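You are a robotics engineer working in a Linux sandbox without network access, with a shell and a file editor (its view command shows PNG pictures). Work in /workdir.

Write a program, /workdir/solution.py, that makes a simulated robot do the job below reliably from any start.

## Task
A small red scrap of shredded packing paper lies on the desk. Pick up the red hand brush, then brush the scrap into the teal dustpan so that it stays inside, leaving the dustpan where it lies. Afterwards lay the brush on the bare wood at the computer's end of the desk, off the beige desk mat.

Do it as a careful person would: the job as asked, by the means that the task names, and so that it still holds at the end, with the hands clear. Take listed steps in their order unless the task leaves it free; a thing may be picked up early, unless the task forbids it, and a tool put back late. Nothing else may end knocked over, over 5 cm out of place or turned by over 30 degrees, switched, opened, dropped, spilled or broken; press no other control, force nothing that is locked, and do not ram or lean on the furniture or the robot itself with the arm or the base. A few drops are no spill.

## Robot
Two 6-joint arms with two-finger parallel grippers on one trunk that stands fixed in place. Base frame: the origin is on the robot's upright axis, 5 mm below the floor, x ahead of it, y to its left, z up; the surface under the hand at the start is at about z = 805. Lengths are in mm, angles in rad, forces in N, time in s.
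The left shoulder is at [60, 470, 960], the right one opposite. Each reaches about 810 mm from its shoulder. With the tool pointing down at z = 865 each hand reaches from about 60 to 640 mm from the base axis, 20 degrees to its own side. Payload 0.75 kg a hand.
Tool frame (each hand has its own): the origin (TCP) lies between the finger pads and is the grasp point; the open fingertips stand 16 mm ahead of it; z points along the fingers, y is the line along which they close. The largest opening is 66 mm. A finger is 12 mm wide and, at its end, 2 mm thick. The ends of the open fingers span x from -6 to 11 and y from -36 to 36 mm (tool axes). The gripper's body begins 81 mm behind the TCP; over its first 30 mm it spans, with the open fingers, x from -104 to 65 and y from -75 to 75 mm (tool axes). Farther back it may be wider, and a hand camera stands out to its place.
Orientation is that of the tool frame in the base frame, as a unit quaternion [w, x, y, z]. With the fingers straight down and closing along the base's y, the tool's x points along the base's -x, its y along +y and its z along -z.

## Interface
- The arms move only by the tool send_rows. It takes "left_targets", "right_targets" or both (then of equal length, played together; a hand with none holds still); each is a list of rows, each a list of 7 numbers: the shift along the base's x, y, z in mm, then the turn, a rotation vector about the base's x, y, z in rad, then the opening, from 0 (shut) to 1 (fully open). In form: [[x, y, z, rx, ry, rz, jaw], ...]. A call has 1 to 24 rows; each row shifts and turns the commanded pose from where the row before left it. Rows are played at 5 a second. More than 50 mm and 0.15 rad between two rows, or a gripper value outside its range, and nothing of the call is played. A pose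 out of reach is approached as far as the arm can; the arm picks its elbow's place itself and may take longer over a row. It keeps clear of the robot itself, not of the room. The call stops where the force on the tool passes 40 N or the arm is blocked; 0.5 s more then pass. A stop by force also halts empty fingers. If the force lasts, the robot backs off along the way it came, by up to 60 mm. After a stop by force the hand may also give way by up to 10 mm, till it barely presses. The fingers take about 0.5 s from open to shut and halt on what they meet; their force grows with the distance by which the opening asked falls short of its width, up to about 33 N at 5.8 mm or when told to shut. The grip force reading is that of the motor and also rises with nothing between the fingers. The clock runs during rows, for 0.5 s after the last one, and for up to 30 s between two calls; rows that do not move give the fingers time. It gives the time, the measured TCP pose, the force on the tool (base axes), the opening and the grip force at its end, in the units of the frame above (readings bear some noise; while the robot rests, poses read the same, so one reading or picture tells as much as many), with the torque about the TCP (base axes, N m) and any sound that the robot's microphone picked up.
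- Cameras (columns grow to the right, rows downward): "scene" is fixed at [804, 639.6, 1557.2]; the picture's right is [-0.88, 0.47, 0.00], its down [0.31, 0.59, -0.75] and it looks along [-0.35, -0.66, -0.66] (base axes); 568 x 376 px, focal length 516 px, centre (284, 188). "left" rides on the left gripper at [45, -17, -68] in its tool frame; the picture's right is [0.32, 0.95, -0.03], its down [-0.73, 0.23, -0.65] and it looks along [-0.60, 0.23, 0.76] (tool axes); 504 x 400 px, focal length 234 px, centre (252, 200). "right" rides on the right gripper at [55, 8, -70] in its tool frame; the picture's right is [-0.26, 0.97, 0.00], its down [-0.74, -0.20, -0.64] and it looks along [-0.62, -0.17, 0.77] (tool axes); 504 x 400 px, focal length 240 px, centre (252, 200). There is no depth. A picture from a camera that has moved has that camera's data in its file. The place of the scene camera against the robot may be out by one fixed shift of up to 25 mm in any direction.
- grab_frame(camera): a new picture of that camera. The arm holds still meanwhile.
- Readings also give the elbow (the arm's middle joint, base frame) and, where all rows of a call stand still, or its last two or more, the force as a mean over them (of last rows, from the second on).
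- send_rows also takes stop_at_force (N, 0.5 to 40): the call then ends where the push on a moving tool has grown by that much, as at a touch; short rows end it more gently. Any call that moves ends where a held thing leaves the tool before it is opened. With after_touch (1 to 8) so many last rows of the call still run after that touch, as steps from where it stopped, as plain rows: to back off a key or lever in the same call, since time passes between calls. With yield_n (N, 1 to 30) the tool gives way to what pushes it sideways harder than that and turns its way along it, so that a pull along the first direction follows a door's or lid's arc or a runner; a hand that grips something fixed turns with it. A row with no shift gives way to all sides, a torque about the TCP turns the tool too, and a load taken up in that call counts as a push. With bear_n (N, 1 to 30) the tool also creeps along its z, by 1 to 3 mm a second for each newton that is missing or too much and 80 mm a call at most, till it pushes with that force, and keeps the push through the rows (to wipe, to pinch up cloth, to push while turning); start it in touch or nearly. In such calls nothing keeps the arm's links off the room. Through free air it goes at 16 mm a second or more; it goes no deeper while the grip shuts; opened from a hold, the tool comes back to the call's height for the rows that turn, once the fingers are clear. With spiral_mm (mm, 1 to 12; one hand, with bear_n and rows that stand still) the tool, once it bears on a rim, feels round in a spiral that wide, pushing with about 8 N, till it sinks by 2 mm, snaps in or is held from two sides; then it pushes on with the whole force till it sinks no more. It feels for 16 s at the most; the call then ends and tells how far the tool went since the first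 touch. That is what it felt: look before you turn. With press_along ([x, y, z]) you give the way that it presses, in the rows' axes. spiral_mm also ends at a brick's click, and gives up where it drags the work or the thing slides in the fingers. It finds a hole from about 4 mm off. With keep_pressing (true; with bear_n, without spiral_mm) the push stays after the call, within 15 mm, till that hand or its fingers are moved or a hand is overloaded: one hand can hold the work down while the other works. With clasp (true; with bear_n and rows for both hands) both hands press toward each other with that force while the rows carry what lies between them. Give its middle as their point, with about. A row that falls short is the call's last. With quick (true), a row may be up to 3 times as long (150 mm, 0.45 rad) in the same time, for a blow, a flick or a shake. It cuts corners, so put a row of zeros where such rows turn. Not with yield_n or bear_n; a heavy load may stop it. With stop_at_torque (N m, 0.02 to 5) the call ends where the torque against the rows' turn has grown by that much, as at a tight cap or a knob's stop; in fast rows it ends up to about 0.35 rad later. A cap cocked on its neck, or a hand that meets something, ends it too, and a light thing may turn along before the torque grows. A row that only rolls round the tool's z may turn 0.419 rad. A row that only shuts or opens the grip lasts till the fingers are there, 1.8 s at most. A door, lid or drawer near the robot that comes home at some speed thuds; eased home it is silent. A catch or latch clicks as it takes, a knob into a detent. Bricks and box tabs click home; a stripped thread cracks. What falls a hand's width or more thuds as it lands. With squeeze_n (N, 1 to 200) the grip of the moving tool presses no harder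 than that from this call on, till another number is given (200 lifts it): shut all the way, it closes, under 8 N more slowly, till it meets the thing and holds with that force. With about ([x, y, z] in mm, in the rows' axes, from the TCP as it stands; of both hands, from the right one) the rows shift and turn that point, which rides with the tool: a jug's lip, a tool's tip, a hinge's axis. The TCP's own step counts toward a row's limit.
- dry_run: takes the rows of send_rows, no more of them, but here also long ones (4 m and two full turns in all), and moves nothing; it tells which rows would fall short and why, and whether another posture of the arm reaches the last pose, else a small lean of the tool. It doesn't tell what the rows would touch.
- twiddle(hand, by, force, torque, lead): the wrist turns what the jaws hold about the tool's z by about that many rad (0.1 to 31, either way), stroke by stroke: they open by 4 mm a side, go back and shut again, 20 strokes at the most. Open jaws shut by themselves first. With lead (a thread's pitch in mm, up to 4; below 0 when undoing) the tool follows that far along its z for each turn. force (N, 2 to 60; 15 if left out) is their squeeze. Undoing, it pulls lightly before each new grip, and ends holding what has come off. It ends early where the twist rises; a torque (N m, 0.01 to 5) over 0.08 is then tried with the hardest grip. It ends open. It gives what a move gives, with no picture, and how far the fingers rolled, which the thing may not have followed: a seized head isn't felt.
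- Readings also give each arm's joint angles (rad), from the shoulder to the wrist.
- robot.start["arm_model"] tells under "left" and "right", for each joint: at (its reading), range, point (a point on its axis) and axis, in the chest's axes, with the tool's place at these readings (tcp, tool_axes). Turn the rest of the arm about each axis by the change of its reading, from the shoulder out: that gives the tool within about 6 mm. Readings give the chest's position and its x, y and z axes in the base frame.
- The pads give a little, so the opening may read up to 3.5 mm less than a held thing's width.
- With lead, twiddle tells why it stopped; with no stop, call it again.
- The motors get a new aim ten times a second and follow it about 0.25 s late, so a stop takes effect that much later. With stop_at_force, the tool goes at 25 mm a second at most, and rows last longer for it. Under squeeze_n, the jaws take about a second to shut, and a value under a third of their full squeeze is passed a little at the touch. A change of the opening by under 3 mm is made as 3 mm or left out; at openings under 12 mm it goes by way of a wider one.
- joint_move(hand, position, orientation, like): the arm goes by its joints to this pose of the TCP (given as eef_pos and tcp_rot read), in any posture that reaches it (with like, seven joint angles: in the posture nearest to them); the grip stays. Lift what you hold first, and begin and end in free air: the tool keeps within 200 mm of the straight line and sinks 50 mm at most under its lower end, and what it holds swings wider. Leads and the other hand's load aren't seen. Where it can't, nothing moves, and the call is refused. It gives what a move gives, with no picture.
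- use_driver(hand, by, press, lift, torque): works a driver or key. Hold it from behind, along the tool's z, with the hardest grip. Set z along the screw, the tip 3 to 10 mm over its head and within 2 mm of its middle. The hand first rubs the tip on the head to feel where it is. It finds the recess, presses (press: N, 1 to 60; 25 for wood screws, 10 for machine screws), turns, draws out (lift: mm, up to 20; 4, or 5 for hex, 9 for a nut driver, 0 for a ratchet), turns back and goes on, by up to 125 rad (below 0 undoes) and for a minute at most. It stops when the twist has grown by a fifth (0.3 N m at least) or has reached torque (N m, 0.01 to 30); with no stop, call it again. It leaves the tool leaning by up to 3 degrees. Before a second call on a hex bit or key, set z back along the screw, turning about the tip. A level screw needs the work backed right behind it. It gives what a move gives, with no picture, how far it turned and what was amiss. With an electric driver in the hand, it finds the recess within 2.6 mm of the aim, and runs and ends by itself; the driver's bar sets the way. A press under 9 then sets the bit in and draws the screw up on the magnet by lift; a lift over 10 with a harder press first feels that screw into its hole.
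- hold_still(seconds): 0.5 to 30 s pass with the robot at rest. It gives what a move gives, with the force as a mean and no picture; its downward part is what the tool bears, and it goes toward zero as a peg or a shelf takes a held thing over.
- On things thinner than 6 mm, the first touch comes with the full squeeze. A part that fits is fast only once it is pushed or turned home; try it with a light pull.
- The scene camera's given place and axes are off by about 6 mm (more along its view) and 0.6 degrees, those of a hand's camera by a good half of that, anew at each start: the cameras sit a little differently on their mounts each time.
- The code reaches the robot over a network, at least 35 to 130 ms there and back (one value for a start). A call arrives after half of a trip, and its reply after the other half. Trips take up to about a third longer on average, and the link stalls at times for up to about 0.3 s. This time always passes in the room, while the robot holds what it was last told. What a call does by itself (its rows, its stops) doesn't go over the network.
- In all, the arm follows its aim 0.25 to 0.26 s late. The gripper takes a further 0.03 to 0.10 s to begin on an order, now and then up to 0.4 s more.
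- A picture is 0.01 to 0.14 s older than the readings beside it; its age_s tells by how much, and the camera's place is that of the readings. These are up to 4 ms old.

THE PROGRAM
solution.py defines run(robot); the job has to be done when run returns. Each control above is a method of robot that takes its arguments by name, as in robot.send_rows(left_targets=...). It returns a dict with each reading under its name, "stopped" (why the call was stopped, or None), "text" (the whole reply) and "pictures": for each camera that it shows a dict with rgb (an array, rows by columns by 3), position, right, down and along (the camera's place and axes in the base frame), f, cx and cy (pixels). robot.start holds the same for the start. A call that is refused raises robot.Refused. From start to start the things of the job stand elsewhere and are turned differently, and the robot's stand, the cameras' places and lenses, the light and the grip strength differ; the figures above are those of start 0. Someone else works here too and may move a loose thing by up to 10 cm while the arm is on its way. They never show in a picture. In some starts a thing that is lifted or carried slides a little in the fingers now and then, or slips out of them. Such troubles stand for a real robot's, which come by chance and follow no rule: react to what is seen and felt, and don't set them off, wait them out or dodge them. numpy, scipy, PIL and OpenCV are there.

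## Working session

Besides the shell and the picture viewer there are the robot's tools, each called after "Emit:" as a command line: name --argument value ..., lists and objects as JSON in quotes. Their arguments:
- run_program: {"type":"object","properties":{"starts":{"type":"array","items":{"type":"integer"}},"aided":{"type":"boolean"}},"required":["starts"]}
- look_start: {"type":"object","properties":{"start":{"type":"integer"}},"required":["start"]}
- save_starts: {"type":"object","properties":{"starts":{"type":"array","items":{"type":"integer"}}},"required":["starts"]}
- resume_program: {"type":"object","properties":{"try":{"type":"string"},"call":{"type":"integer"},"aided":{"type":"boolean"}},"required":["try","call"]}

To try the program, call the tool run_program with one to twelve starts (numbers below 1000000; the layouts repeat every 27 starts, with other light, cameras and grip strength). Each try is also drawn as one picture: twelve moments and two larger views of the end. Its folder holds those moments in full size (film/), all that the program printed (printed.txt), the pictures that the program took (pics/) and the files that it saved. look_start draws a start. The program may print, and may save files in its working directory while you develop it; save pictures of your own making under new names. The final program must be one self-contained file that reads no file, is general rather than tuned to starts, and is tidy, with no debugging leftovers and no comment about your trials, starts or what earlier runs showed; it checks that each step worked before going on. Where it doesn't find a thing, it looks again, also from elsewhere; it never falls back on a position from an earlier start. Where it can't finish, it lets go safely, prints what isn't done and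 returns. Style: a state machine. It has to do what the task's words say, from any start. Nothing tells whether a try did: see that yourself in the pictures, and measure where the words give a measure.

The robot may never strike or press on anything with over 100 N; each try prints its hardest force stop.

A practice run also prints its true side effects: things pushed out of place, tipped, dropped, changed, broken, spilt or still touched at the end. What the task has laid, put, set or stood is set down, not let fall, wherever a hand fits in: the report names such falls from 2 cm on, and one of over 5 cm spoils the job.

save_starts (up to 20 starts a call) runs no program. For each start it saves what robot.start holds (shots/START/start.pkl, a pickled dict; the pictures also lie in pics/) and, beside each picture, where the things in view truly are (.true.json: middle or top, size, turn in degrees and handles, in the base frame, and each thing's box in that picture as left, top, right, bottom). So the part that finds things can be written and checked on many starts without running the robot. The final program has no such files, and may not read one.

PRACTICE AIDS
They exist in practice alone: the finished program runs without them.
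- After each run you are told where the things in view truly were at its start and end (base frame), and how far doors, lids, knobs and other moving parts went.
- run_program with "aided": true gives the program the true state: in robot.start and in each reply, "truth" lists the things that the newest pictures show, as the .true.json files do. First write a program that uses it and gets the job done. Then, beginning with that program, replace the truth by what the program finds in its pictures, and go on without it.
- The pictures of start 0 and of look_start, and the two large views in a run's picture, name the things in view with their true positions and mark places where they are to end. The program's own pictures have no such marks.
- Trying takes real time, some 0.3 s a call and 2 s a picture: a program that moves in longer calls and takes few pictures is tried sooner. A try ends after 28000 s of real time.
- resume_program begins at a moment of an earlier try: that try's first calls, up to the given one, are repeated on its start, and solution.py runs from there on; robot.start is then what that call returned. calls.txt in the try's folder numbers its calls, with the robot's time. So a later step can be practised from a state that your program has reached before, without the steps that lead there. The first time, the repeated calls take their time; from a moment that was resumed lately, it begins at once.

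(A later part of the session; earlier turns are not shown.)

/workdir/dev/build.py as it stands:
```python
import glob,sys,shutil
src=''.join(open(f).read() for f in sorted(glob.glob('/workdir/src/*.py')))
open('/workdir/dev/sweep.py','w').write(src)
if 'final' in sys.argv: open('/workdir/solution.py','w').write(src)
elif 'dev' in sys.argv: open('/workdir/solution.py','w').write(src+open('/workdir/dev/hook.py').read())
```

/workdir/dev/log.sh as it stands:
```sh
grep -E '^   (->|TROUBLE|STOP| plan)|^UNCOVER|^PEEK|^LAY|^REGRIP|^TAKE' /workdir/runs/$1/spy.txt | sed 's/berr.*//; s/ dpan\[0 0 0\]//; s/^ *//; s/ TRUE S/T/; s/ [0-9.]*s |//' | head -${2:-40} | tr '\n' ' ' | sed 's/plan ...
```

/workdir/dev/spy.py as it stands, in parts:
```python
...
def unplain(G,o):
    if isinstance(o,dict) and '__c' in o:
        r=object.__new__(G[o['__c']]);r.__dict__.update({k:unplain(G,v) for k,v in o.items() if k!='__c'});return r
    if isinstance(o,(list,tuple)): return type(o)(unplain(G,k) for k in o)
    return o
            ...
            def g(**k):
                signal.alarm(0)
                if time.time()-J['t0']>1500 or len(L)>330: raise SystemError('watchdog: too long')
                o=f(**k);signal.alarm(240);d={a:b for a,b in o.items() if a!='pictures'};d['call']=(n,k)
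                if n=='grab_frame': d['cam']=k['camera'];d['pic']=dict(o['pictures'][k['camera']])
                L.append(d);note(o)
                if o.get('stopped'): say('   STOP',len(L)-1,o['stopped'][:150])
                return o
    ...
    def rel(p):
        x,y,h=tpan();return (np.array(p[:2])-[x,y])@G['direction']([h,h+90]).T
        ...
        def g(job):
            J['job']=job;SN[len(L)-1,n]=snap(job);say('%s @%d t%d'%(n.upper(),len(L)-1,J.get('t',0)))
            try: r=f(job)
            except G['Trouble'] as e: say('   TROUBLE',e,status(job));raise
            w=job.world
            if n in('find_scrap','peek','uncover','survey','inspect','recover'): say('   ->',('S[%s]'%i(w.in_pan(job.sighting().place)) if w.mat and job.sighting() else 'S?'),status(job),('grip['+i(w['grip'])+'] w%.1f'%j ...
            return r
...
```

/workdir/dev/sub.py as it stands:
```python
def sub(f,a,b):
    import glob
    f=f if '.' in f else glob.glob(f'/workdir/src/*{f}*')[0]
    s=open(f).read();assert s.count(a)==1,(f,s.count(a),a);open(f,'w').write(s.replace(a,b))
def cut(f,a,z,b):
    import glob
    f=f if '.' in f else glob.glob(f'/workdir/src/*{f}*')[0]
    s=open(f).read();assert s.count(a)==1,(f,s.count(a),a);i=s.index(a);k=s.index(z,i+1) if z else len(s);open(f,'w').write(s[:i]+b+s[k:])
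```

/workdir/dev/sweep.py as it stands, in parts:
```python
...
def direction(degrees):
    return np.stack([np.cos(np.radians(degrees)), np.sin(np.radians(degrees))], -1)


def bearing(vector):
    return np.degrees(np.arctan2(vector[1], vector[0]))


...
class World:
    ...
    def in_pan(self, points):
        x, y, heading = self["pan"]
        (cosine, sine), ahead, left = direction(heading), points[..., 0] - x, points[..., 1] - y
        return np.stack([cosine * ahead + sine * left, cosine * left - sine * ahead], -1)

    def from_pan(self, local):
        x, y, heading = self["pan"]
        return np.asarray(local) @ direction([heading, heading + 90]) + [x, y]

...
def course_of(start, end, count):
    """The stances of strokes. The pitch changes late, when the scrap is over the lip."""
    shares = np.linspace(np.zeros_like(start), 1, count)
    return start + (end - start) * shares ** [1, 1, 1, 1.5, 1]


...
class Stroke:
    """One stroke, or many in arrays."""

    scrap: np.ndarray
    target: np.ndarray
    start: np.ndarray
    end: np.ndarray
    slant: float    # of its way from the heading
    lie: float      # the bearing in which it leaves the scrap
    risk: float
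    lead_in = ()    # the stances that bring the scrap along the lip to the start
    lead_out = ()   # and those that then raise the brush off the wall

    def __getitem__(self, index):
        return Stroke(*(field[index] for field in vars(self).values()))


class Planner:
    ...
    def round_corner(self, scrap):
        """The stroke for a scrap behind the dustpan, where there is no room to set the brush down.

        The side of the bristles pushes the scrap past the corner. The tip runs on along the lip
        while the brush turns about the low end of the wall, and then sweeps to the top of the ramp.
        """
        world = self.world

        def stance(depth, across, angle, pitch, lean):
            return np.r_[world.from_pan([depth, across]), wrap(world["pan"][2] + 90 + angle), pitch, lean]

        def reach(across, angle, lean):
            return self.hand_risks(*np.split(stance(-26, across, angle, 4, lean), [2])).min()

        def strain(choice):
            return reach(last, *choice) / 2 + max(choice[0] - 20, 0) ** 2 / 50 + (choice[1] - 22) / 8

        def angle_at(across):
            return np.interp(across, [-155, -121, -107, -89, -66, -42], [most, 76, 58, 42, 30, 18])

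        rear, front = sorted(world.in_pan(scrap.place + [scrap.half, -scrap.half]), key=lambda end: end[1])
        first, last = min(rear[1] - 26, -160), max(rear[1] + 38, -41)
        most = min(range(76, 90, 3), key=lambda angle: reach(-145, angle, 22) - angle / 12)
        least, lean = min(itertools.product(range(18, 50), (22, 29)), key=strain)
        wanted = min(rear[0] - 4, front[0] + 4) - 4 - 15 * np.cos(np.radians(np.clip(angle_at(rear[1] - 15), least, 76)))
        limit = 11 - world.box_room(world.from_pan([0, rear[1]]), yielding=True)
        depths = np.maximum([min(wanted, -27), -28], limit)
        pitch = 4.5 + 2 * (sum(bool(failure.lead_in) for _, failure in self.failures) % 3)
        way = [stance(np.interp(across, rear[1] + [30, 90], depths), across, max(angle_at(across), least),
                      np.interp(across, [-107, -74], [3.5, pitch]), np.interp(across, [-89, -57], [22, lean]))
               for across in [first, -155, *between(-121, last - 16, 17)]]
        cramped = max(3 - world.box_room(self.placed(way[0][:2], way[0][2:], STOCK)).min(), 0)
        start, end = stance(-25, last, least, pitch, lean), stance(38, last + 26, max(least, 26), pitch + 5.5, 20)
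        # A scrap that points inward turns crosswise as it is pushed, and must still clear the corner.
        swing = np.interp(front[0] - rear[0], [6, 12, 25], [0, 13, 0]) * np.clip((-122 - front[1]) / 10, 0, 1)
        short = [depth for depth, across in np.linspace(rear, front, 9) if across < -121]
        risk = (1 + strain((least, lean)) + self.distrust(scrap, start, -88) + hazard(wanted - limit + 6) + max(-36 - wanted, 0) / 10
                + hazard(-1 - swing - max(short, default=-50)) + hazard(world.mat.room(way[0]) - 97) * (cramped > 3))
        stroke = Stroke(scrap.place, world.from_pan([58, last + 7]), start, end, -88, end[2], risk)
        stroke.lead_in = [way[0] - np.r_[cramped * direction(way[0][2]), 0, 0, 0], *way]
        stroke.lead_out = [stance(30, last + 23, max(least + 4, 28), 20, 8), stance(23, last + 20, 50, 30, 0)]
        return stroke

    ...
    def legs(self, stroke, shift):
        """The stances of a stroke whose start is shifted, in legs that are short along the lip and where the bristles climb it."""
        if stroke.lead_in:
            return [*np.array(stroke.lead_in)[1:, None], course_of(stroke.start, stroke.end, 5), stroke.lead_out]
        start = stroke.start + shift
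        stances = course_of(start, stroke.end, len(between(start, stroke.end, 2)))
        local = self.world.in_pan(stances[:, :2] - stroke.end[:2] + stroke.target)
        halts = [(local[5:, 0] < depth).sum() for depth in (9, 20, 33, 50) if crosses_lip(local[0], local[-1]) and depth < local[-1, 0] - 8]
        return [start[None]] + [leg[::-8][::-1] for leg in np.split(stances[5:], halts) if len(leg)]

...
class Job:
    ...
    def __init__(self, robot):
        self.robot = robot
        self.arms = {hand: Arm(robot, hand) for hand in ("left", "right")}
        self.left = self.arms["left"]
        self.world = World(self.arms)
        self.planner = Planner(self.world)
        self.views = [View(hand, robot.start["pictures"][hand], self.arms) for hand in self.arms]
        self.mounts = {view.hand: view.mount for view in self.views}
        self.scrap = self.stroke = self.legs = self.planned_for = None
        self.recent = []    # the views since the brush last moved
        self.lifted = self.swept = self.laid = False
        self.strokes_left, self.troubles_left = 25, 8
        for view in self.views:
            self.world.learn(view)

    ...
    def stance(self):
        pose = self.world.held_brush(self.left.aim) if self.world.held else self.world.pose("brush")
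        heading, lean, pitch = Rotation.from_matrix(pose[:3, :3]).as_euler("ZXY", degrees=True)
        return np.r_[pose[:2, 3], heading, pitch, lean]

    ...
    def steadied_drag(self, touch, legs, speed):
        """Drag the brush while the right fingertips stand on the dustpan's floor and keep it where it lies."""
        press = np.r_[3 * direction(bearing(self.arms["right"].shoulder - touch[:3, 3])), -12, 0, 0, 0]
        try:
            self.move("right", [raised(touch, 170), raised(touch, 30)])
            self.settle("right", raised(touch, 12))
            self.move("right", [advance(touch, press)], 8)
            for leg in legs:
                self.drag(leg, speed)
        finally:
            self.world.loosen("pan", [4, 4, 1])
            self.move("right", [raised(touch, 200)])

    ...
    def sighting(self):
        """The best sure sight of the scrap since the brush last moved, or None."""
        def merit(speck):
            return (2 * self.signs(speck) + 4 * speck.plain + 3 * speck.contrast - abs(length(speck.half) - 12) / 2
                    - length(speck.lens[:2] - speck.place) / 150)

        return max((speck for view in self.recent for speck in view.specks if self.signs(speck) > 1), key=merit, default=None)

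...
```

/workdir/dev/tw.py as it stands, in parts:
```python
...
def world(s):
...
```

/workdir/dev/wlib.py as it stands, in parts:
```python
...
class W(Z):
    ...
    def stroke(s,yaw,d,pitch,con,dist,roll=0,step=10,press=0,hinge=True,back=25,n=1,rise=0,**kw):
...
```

```bash
cd /workdir/dev && for s in 704 705 718 721 725 727; do echo "== $s"; sh log.sh 074_start$s 30; done
```

```text
== 704
-> S[377 -90] T[376 -89 a37 t0]  TAKE_HANDLE @19 t28 -> S[376 -91] T[376 -89 a37 t0]  
 plan 11.8 phi100/100 h-64 p4-4 r2 ->[255 -178] +3 -> S[256 -164] T[255 -163 a176 t0]  
 plan 10.6 phi0/0 h0 p12-12 r2 ->[-32 -160] +2 -> S[-43 -164] T[-42 -165 a3 t0]  
 plan 7.9 phi-88/-88 h-32 p6-6 r0 ->[-32 -146] +2 -> S[-29 -144] T[-28 -145 a167 t0]  
 plan 6.5 CORNER phi-88/-94 h-70 p4-10 r2 ->[58 -34] +1 -> S[73 -11] T[74 -11 a97 t0] dpan[-1 -1 1]  
 plan 2.7 phi180/180 h-26 p30-30 r1 ->[98 -24] +0 -> S[110 -16] T[103 -17 a81 t0] dpan[-3 -2 0]  LAY_DOWN @87 t187 -> S[103 -19] T[103 -18 a82 t0] dpan[-2 -3 -1]  

== 705
-> S[410 -64] T[410 -62 a177 t0]  TAKE_HANDLE @22 t25 -> S[410 -65] T[410 -62 a177 t0]  
 plan 12.5 phi100/100 h-68 p4-4 r0 ->[255 -178] +3 -> S[250 -168] T[251 -167 a105 t0]  
 plan 9.5 phi0/0 h-5 p12-12 r1 ->[-15 -160] +2 -> S[-18 -168] T[-16 -169 a89 t0]  
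 plan 7.2 CORNER phi-88/-92 h-71 p4-10 r2 ->[58 -34] +1 -> S? T[-5 -64 a91 t0] dpan[-3 -6 -1]  
 plan 4.8 phi193/193 h-23 p22-22 r3 ->[98 -45] +0 -> S[-3 -68] T[-6 -66 a91 t0] dpan[-4 -8 -1]  
 plan 6.6 CORNER phi-88/-91 h-72 p4-10 r1 ->[58 -34] +1 -> S[-8 -72] T[-5 -72 a92 t0] dpan[-5 -11 -2]  
 plan 6.7 CORNER phi-88/-90 h-72 p4-10 r2 ->[58 -34] +1 -> S[-6 -74] T[-4 -70 a91 t0] dpan[-8 -15 -3]  
 plan 7.8 CORNER phi-88/-91 h-74 p6-12 r3 ->[58 -34] +1 -> S? T[-4 -70 a90 t0] dpan[-11 -18 -2]  
 plan 4.1 phi193/193 h-30 p22-22 r2 ->[98 -45] +0 -> S[-3 -68] T[-2 -69 a90 t0] dpan[-9 -17 -2]  
 plan 8.5 CORNER phi-88/-91 h-73 p6-12 r3 ->[58 -34] +1 

== 718
-> S[349 -243] T[346 -239 a57 t0]  TAKE_HANDLE @19 t25 -> S[345 -241] T[346 -239 a57 t0]  
 plan 11.2 phi8/8 h-49 p12-12 r1 ->[255 -160] +3 -> S[259 -164] T[260 -163 a40 t0]  
 plan 10.1 phi8/8 h-8 p12-12 r1 ->[-32 -160] +2 -> S[-31 -160] T[-28 -162 a81 t0]  
 plan 7.0 CORNER phi-88/-94 h-69 p4-10 r2 ->[58 -34] +1 -> S[51 -32] T[52 -28 a105 t0] dpan[-1 0 0]  REGRIP @74 t136 TAKE_HANDLE @85 t162 -> S[51 -30] T[52 -28 a105 t0] dpan[-1 0 0]  
 plan 4.1 phi193/193 h-30 p22-22 r2 ->[98 -45] +0 -> S[48 -18] T[52 -28 a105 t0] dpan[-1 0 0]  
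 plan 4.0 phi180/180 h-28 p22-22 r2 ->[98 -45] +0 -> S? T[52 -28 a105 t0] dpan[-1 0 0]  PEEK @115 t218 -> S? T[52 -28 a105 t0] dpan[-1 0 0]  UNCOVER @121 t225 -> S[92 -60] T[94 -60 a103 t0] dpan[-1 0 -1]  LAY_D

== 721
-> S[346 -48] T[347 -47 a139 t0]  TAKE_HANDLE @24 t29 -> S[346 -47] T[347 -47 a139 t0]  
 plan 14.6 phi88/88 h-67 p10-10 r3 ->[255 -84] +4 -> S[264 -81] T[258 -81 a139 t0] dpan[2 1 -1]  
 plan 13.8 phi88/88 h-6 p6-6 r0 ->[255 -160] +4 -> S[256 -164] T[251 -161 a158 t0] dpan[2 1 -1]  
 plan 12.3 phi-8/-8 h4 p12-12 r1 ->[115 -160] +4 -> S[249 -162] T[251 -161 a158 t0] dpan[2 1 -1]  
 plan 12.1 phi8/8 h-6 p12-12 r3 ->[-48 -178] +3 -> S[-50 -173] T[251 -161 a158 t0] dpan[2 1 -1]  
 plan 7.6 phi-88/-88 h-25 p4-4 r0 ->[-22 -100] +2 -> S[-22 -101] T[251 -161 a158 t0] dpan[2 1 -1]  
 plan 6.0 CORNER phi-88/-94 h-72 p4-10 r1 ->[58 -34] +1 -> S[-4 -60] T[251 -161 a158 t0] dpan[2 1 -1]  
 plan 7.1 CORNER phi-88/-94 h-72 p6-12 r2 ->[58 -27] +1 

== 725
-> S[412 -104] T[413 -101 a96 t0]  TAKE_HANDLE @19 t25 -> S[413 -103] T[413 -101 a96 t0]  
 plan 13.9 phi88/88 h-84 p10-10 r1 ->[255 -178] +3 -> S[248 -181] T[249 -180 a124 t0]  
 plan 12.4 phi0/0 h-28 p12-12 r2 ->[-22 -146] +2 -> S[-19 -163] T[-18 -163 a130 t0]  
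 plan 8.8 CORNER phi-88/-88 h-82 p4-10 r4 ->[58 -34] +1 -> S[-11 -74] T[-9 -75 a129 t0] dpan[1 0 0]  
 plan 9.4 CORNER phi-88/-88 h-83 p6-12 r4 ->[58 -34] +1 -> S? T[1 -49 a122 t171] dpan[-2 -1 0]  
 plan 3.3 phi180/180 h-29 p30-30 r2 ->[115 -45] +0 -> S[-1 -54] T[0 -53 a126 t172] dpan[-4 -2 -1]  
 plan 9.7 CORNER phi-88/-88 h-83 p6-12 r5 ->[58 -18] +1 

== 727
-> S[398 -4] T[398 -4 a179 t0]  TAKE_HANDLE @19 t24 -> S[398 -4] T[398 -4 a179 t0]  
 plan 20.1 phi100/100 h-41 p6-6 r1 ->[300 -160] +4 -> S[289 -150] T[398 -4 a179 t0]  
 plan 18.4 phi0/0 h2 p12-12 r1 ->[38 -160] +3 -> S[227 -171] T[398 -4 a179 t0]  
 plan 20.6 phi88/88 h-78 p10-10 r0 ->[180 -178] +4 -> S[225 -171] T[398 -4 a179 t0]  
 plan 22.9 phi-8/-8 h12 p12-12 r2 ->[115 -178] +3 -> S[119 -176] T[398 -4 a179 t0]  
 plan 20.8 phi0/0 h-10 p12-12 r0 ->[38 -160] +3 -> S[41 -162] T[398 -4 a179 t0]  
 plan 16.2 phi-15/-15 h0 p12-12 r6 ->[-15 -146] +2 -> S[-6 -154] T[-5 -153 a89 t0]  
 plan 7.6 CORNER phi-88/-94 h-69 p4-10 r3 ->[58 -34] +1 -> S? T[-13 -71 a35 t0] dpan[1 0 0]  
 plan 3.7 phi193/193 h-28 p30-30 r2 ->[115 -45] +0 -> S[-14 -73] T[-12 -74 a36 t0] dpan[1 0 -1]  
 plan 9.2 CORNER phi-88/-94 h-69 p4-10 r4 ->[58 -34] +1 -> S[52 -18] T[-10 -67 a45 t0] dpan[3 0 -1]  
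 plan 3.7 phi180/180 h-31 p22-22 r2 ->[98 -45] +0 
```

```bash
cd /workdir/dev && cat e63.py | head -40; python e63.py 074.705:1 074.705:2 074.705:4 074.715:1 074.726:1 074.704:1 074.718:1 074.725:1 | cut -c1-420
```

```text
"corner strokes: per call true scrap, brush, pan; commanded stance"
import sys,pickle,glob,numpy as np,sweep,spy
from sweep import *
def go(run,only=None):
    L=pickle.load(open(f'/workdir/runs/{run}/log.pkl','rb'));S=pickle.load(open(f'/workdir/runs/{run}/snap.pkl','rb'));ks=list(S);desk=None;c=0
    for o in L:
        tr=o.get('truth') or []
        if isinstance(tr,dict): tr=tr['things']
        for t in tr:
            if t['name']=='standing desk right end' and 'top' in t: desk=t['top'][2]
    for i,k in enumerate(ks):
        if k[1] not in('push_in','sweep_round') or not S[k]['job']['stroke'].get('lead_in'): continue
        c+=1
        if only and c!=only: continue
        job=spy.restore(vars(sweep),run,k);w=job.world;p0=None
        print(run,int(run[9:])%27,'grip',w['grip'].round(),'deskerr %.0f'%(w.desk-(desk or 0)))
        for n in range(k[0]+1,(ks[i+1][0] if i+1<len(ks) else len(L)-1)+1):
            o=L[n];tr=o.get('truth') or []
            if isinstance(tr,dict): tr=tr['things']
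            T={t['name']+('_top' if 'top' in t else ''):t for t in tr}
            if not all(x in T for x in('hand brush','dustpan','paper shred')): continue
            P=T['dustpan'];p0=P['centre'] if p0 is None else p0
            if 'left_targets' not in o['call'][1]: rz=o['right_contact_force'];continue
            job.left.read(o);z=w.tool('left',job.left.joints)[2,3]-w.desk;B=T['hand brush'];zc=B['centre'][2]-desk
            pc=np.array(P['centre'][:2])+171.5*direction(P['yaw']);h=P['yaw']+180;s=T['paper shred'];rel=lambda p:((np.array(p[:2])-pc)@direction([h,h+90]).T).round()
            print('  %d r%d S%d,%d a%d | B%d,%d th%d tl%d c%d h%d | P%d,%d F%s'%(n,len(o['call'][1]['left_targets']),*rel(s['centre']),(s['yaw']-h)%180,*rel(np.array(B['centre'][:2])+138*direction(B['yaw'])),wrap(B['yaw']-h-90),B['tilt'],zc,z,*((np.array(P['centre'])-p0)[:2]@direction([h,h+90]).T),' '.join('%d'%f for f in o['left_contact_force'])))
for r in sys.argv[1:]:
    r,*n=r.split(':');go(r.replace('.','_start'),int(n[0]) if n else None)
074_start705 3 grip [-253.   -0.   65.] deskerr 1
  57 r8 S-15,-173 a89 | B-32,-193 th83 tl22 c40 h68 | P-1,3 F-14 19 1
  58 r2 S-13,-139 a82 | B-37,-145 th83 tl22 c42 h71 | P-1,3 F-10 19 2
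  59 r2 S-11,-110 a76 | B-35,-109 th77 tl22 c41 h70 | P-1,3 F12 -21 -9
  60 r10 S-10,-110 a76 | B-29,-100 th59 tl22 c45 h81 | P-1,3 F14 -18 -3
  61 r7 S-6,-103 a74 | B-28,-90 th46 tl22 c46 h83 | P-1,3 F-17 13 0
  62 r4 S-5,-87 a80 | B-22,-71 th36 tl22 c42 h74 | P-1,3 F-19 13 1
  63 r11 S-3,-63 a90 | B-14,-46 th26 tl21 c44 h73 | P-1,3 F-19 8 3
  64 r17 S-2,-58 a90 | B30,-16 th33 tl23 c59 h108 | P-1,3 F19 -13 -4
  65 r24 S-2,-58 a90 | B-14,5 th50 tl29 c103 h182 | P-1,3 F-18 19 -4
074_start705 3 grip [-254.   -0.   63.] deskerr 1
  111 r8 S-5,-75 a92 | B-28,-141 th81 tl22 c38 h63 | P0,2 F-10 19 3
  112 r1 S-5,-75 a92 | B-28,-139 th82 tl21 c39 h65 | P0,2 F-11 20 2
  113 r2 S-5,-75 a92 | B-29,-106 th76 tl21 c38 h65 | P0,2 F13 -20 -10
  114 r10 S-5,-75 a92 | B-24,-98 th59 tl22 c44 h79 | P0,2 F14 -17 -3
  115 r7 S-5,-75 a92 | B-21,-83 th44 tl22 c47 h83 | P0,2 F-17 14 1
  116 r6 S-3,-62 a90 | B-9,-60 th33 tl21 c42 h68 | P0,2 F3 -1 4
  117 r9 S-3,-62 a90 | B-4,-42 th24 tl21 c46 h74 | P0,2 F-18 7 2
  118 r15 S-3,-66 a90 | B33,-13 th32 tl23 c60 h106 | P0,2 F22 -15 -3
  119 r21 S-2,-66 a90 | B-8,13 th49 tl24 c104 h180 | P-1,2 F-20 20 -4
074_start715 13 grip [-259.   -1.   74.] deskerr 4
  57 r9 S-27,-150 a75 | B-45,-169 th83 tl22 c45 h79 | P0,0 F2 -1 2
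  58 r3 S-25,-130 a73 | B-46,-137 th83 tl23 c46 h79 | P0,0 F-10 23 4
  59 r3 S-25,-128 a73 | B-44,-116 th80 tl24 c45 h87 | P0,0 F-3 3 -6
  60 r8 S-20,-116 a58 | B-35,-101 th60 tl23 c44 h84 | P0,0 F-2 2 -8
  61 r7 S-13,-108 a49 | B-27,-89 th46 tl23 c47 h88 | P0,0 F-6 6 -5
  62 r4 S-8,-97 a58 | B-22,-72 th37 tl22 c45 h86 | P0,0 F-21 18 0
  63 r7 S10,-63 a85 | B-5,-44 th25 tl21 c47 h81 | P0,0 F-23 16 1
  64 r24 S39,-49 a68 | B38,-10 th32 tl24 c62 h115 | P0,0 F20 -18 -3
  65 r23 S46,-50 a73 | B-10,8 th50 tl30 c106 h191 | P0,0 F-21 26 -6
074_start726 24 grip [-256.    0.   66.] deskerr 4
  53 r5 S-10,-162 a86 | B-26,-179 th88 tl21 c41 h71 | P-2,-2 F-14 19 0
  54 r2 S-9,-131 a87 | B-26,-137 th88 tl21 c42 h73 | P-2,-2 F-13 20 1
  55 r3 S-8,-124 a84 | B-28,-114 th80 tl22 c42 h79 | P-2,-2 F14 -19 -2
  56 r6 S-6,-111 a74 | B-24,-98 th60 tl21 c42 h79 | P-2,-2 F15 -15 -2
  57 r6 S-5,-105 a72 | B-21,-81 th45 tl21 c42 h79 | P-3,-2 F-14 10 1
  58 r3 S-7,-93 a59 | B-20,-68 th37 tl22 c42 h79 | P-3,-2 F-18 11 1
  59 r4 S4,-65 a92 | B-11,-46 th27 tl21 c43 h77 | P-3,-2 F-18 10 0
  60 r13 S49,-32 a110 | B47,-6 th30 tl22 c61 h108 | P-3,-2 F20 -11 -3
  61 r13 S53,-31 a95 | B-4,15 th49 tl29 c104 h185 | P-3,-2 F-20 18 -8
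074_start704 2 grip [-252.    1.   68.] deskerr -8
  63 r7 S-27,-138 a166 | B-47,-151 th89 tl21 c43 h74 | P-2,-3 F-11 20 0
  64 r1 S-26,-138 a166 | B-46,-136 th89 tl21 c44 h76 | P-3,-3 F-10 18 2
  65 r3 S-26,-133 a171 | B-45,-113 th80 tl23 c42 h79 | P-3,-3 F13 -19 -3
  66 r7 S-23,-116 a145 | B-36,-92 th59 tl22 c42 h79 | P-3,-3 F16 -16 -3
  67 r6 S-24,-104 a135 | B-31,-76 th45 tl22 c43 h83 | P-3,-3 F-16 13 1
  68 r3 S-25,-92 a126 | B-27,-63 th37 tl23 c43 h84 | P-3,-3 F-16 11 2
  69 r3 S-12,-68 a114 | B-14,-43 th27 tl22 c44 h80 | P-3,-3 F-18 11 2
  70 r9 S56,-16 a125 | B53,5 th28 tl22 c60 h105 | P-3,-3 F19 -14 -5
  71 r13 S74,-11 a97 | B-7,19 th49 tl29 c103 h183 | P-3,-3 F2 0 -9
074_start718 16 grip [-258.    0.   68.] deskerr -3
  57 r6 S-26,-161 a81 | B-39,-180 th78 tl22 c45 h75 | P-1,-1 F-11 23 -1
  58 r4 S-24,-140 a78 | B-42,-137 th78 tl23 c46 h77 | P-1,-1 F-11 22 3
  59 r3 S-20,-112 a76 | B-40,-109 th79 tl23 c47 h78 | P-1,-1 F-9 25 4
  60 r9 S-17,-106 a72 | B-30,-97 th60 tl23 c45 h81 | P-1,-1 F-1 3 -8
  61 r5 S-13,-101 a69 | B-24,-84 th46 tl22 c45 h82 | P-1,-1 F-14 16 0
  62 r3 S-11,-97 a68 | B-22,-69 th38 tl22 c45 h84 | P-1,-1 F-16 16 1
  63 r4 S-3,-67 a89 | B-15,-46 th27 tl22 c45 h79 | P-2,0 F-18 15 1
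  64 r10 S50,-29 a100 | B48,2 th28 tl22 c63 h104 | P-2,0 F0 2 -11
  65 r15 S51,-28 a105 | B-7,15 th49 tl32 c110 h192 | P-2,0 F-13 23 -2
074_start725 23 grip [-252.   -0.   74.] deskerr 2
  55 r8 S-17,-162 a130 | B-32,-181 th90 tl22 c46 h78 | P0,0 F-15 21 0
  56 r2 S-20,-140 a168 | B-34,-139 th90 tl22 c48 h81 | P0,0 F-12 23 1
  57 r5 S-19,-136 a167 | B-32,-116 th81 tl23 c47 h87 | P0,0 F1 -2 -6
  58 r8 S-19,-124 a151 | B-27,-103 th62 tl23 c47 h89 | P0,0 F-19 18 0
  59 r8 S-9,-78 a133 | B-16,-72 th44 tl22 c47 h81 | P0,0 F5 -2 5
  60 r6 S-9,-75 a129 | B-6,-46 th34 tl25 c49 h80 | P0,0 F-25 12 1
  61 r5 S-9,-75 a129 | B-2,-32 th29 tl28 c50 h79 | P0,0 F-27 11 2
  62 r10 S-9,-75 a129 | B41,0 th33 tl24 c65 h116 | P0,0 F23 -14 -4
  63 r20 S-9,-75 a129 | B-11,14 th50 tl33 c110 h194 | P0,0 F-23 18 -1
```

```bash
cd /workdir/dev && for s in 705 715 725; do grep -A10 SWEEP_ROUND ../runs/074_start$s/spy.txt | grep drag | head -18 | sed 's/ *drag //' | awk 'NR%9>3||NR%9==0' | tr '\n' '|'; echo; done; cat e69.py
```

```text
60 to -31 -106 -38 4 22 err -1 2 0 2 0|61 to -30 -90 -52 4 22 err -2 5 0 2 0|62 to -30 -74 -60 4 22 err 0 0 0 -1 0|63 to -30 -58 -68 4 22 err 3 -5 -1 -1 0|64 to 36 -15 -68 10 20 err -5 7 0 2 0|65 to 21 -22 -44 30 0 err 0 -2 0 0 0|114 to -27 -105 -40 4 22 err 2 -2 0 0 0|115 to -27 -89 -54 4 22 err 1 2 0 0 0|116 to -27 -73 -63 4 22 err 2 -7 0 -4 0|117 to -27 -57 -71 4 22 err 2 -5 0 -2 0|118 to 38 -15 -70 10 20 err -2 8 1 0 0|119 to 23 -21 -46 30 0 err 7 -4 0 -3 0|
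60 to -36 -106 -43 4 22 err 1 3 1 0 0|61 to -32 -90 -57 4 22 err -2 4 1 0 0|62 to -29 -74 -66 4 22 err 0 3 0 -1 0|63 to -28 -58 -74 4 22 err 2 -7 -1 -2 0|64 to 38 -16 -73 10 20 err -2 3 0 1 0|65 to 23 -22 -49 30 0 err 2 -2 -1 -1 0|
58 to -28 -105 -55 4 22 err -3 6 1 2 0|59 to -28 -89 -69 4 22 err 0 -4 0 -1 0|60 to -28 -73 -77 4 26 err 3 -6 -1 -1 0|61 to -28 -57 -83 4 29 err 1 -2 0 0 0|62 to 38 -15 -83 10 20 err -4 5 0 2 0|63 to 23 -21 -61 30 0 err -5 -1 0 1 0|81 to -28 -105 -54 4 22 err -2 7 1 2 0|82 to -28 -89 -69 5 22 err -3 3 0 1 0|83 to -28 -73 -77 6 26 err 1 -4 -1 -1 0|84 to -28 -57 -84 6 29 err 0 -5 -1 0 0|85 to 38 -15 -84 12 20 err -4 1 0 2 0|86 to 23 -21 -61 30 0 err 1 -4 0 0 0|
import sys,pickle,glob,numpy as np,sweep,spy
from sweep import *
np.set_printoptions(precision=2,suppress=True,linewidth=170)
for d in sorted(glob.glob('/workdir/runs/070_start*')):
    run=d.split('/')[-1];S=pickle.load(open(d+'/snap.pkl','rb'))
    k=[k for k in S if k[1]=='push_in' and S[k]['job']['stroke'].get('lead_in')][0]
    job=spy.restore(vars(sweep),run,k);p=job.planner;s=p.round_corner(job.scrap);legs=p.legs(s,0);st=np.vstack(legs);r,t=p.steadying(job.scrap,st)
    tilt=lambda x:np.degrees(np.arcsin((attitude(x[2],0,x[4]).T@p.hand(x)[:3,2])[0]))
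    arm=job.arms['right'];poses=[raised(t,170),raised(t,30)]
    print(run[9:],'r%.1f steady %.1f'%(s.risk,r),bool(job.joint_path('right',poses)),bool(job.joint_path('right',[frame(arm.home[:3,:3],(job.tool('right')+poses[0])[:3,3]/2),*poses])),'tilt',np.array([tilt(x) for x in st]).round().astype(int),'hand',p.hand_risks(st[:,:2],st[:,2:]).min(-1).round().astype(int),len(job.joint_path('left',[p.hand(x) for x in st],30)))
```

```bash
cd /workdir/dev && cp -r ../src src_074 && cat > ed.py <<'E'
from sub import *
sub('plan','''        The side of the bristles pushes the scrap past the corner. The tip runs on along the lip
        while the brush turns about the low end of the wall, and then sweeps to the top of the ramp.
''','''        The side of the bristles pushes the scrap past the corner. The tip runs on along the lip while the
        brush turns about the low end of the wall. It then swings over the lip about the outstretched hand,
        which lays the brush as nearly along the lip as can be, and sweeps on to the top of the ramp.
''')
sub('plan','first, last = min(rear[1] - 26, -160), max(rear[1] + 38, -41)','first, last = min(rear[1] - 26, -160), np.interp(rear[1], [-125, -90, 100], [-43, -52, 138])')
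sub('plan','''        start, end = stance(-25, last, least, pitch, lean), stance(38, last + 26, max(least, 26), pitch + 5.5, 20)
''','''        start = stance(-26, last, max(angle_at(last), least), pitch, lean)
        end = stance(38, last + 26, max(least, 26), pitch + 5.5, 20)
''')
sub('plan','''        stroke.lead_out = [stance(30, last + 23, max(least + 4, 28), 20, 8), stance(23, last + 20, 50, 30, 0)]
''','''        stroke.legs = [*np.array(way)[:, None], [*np.linspace(start, stance(19, last + 12, least - 6, pitch + 2, lean), 4), end],
                       [stance(30, last + 23, max(least + 4, 28), 20, 8), stance(23, last + 20, 50, 30, 0)]]
''')
sub('plan','''        stroke.lead_in = [way[0] - np.r_[cramped * direction(way[0][2]), 0, 0, 0], *way]
''','''        stroke.lead_in = [way[0] - np.r_[cramped * direction(way[0][2]), 0, 0, 0]]
''')
sub('plan','''    lead_in = ()    # the stances that bring the scrap along the lip to the start
    lead_out = ()   # and those that then raise the brush off the wall
''','''    lead_in = ()    # of a stroke round the corner: the stance in which it begins
    legs = ()       # and all the stances that follow
''')
sub('plan','''            return [*np.array(stroke.lead_in)[1:, None], course_of(stroke.start, stroke.end, 5), stroke.lead_out]''','''            return stroke.legs''')
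sub('plan','pitch = 4.5 + 2 * (sum','pitch = 4.5 + 1.5 * (sum')
sub('job','''        press = np.r_[3 * direction(bearing(self.arms["right"].shoulder - touch[:3, 3])), -12, 0, 0, 0]
''','''        self.pan_places.append(self.world.from_pan([110, 0]))
        back = np.clip(self.pan_places[0] - self.pan_places[-1], -4, 4)
        press = np.r_[back + 3 * direction(bearing(self.arms["right"].shoulder - touch[:3, 3])), -12, 0, 0, 0]
''')
sub('job','''        self.lifted = self.swept''','''        self.pan_places = []    # where the dustpan lay each time that it was steadied
        self.lifted = self.swept''')
sub('spy.py',"""            return r
        g.__name__""","""            if os.path.exists('/workdir/dev/EARLY') and n=='find_scrap':
                c=sum(l.startswith('SWEEP_ROUND') for l in out)
                if c and (c>=3 or 20<rel(T['paper shred']['centre'])[0]<200 or job.sighting() and w.in_pan(job.sighting().place)[0]>20): return None
            return r
        g.__name__""")
E
python ed.py; python build.py dev; touch EARLY; cat hook.py; sed -i "s/070_start/074_start/; s/k\[1\]=='push_in'/k[1]=='sweep_round'/" e69.py; sed -i "s/,len(job.joint_path('left',\[p.hand(x) for x in st\],30)))/,np.diff([len(job.joint_path('left',[p.hand(x) for x in st[:n+1]],30)) for n in range(len(st))]))/" e69.py; python e69.py
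```

```text
# ======== development hook ========
import sys
sys.path.insert(0, '/workdir/dev')
import spy
run = spy.wrap(globals())
704 r2.0 steady 0.7 True True tilt [48 51 41 24 17 16 18 23 23 21 20 17 33 40] hand [0 0 0 0 0 0 0 0 0 0 0 0 0 0] [1 3 7 5 3 3 4 1 1 1 6 5 7]
705 r1.7 steady 1.9 True True tilt [49 60 60 36 30 30 41 60 56 53 52 35 61 60] hand [0 0 0 0 0 0 0 0 0 0 0 0 0 1] [ 3  2  9  6  4  6  9  2  2  1 11 10 14]
715 r2.0 steady 0.1 True True tilt [60 70 60 40 30 30 40 60 60 55 52 37 61 60] hand [0 1 0 0 0 0 0 0 0 0 0 0 0 1] [ 3  3  8  6  4  6 10  1  2  1 11  9 14]
718 r1.8 steady 0.1 True True tilt [42 59 70 36 28 26 30 30 30 30 30 30 40 60] hand [0 0 1 0 0 0 0 0 0 0 0 0 0 1] [ 4  3  8  5  3  4  3  1  1  1  6  4 11]
721 r1.0 steady 0.1 False True tilt [52 56 51 29 24 22 22 22 22 22 20 23 33 50] hand [0 0 0 0 0 0 0 0 0 0 0 0 0 0] [1 2 6 4 3 3 3 1 1 1 5 4 9]
725 r3.8 steady 0.1 True True tilt [47 53 41 30 33 43 54 55 51 46 43 42 70 60] hand [0 0 0 0 0 0 1 1 0 0 0 0 0 1] [ 2  5  8  7  7  6  1  1  2  1  4  8 10]
726 r1.2 steady 1.6 True True tilt [27 35 27 18 13 13 16 22 21 21 21 14 27 33] hand [0 0 0 0 0 0 0 0 0 0 0 0 0 0] [2 3 5 5 3 3 4 1 1 1 7 5 7]
727 r2.6 steady 1.2 True True tilt [51 60 60 33 25 25 30 32 31 31 32 29 41 50] hand [0 0 0 0 0 0 0 0 0 0 0 0 0 0] [2 2 8 5 3 4 3 1 1 1 7 5 9]
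```

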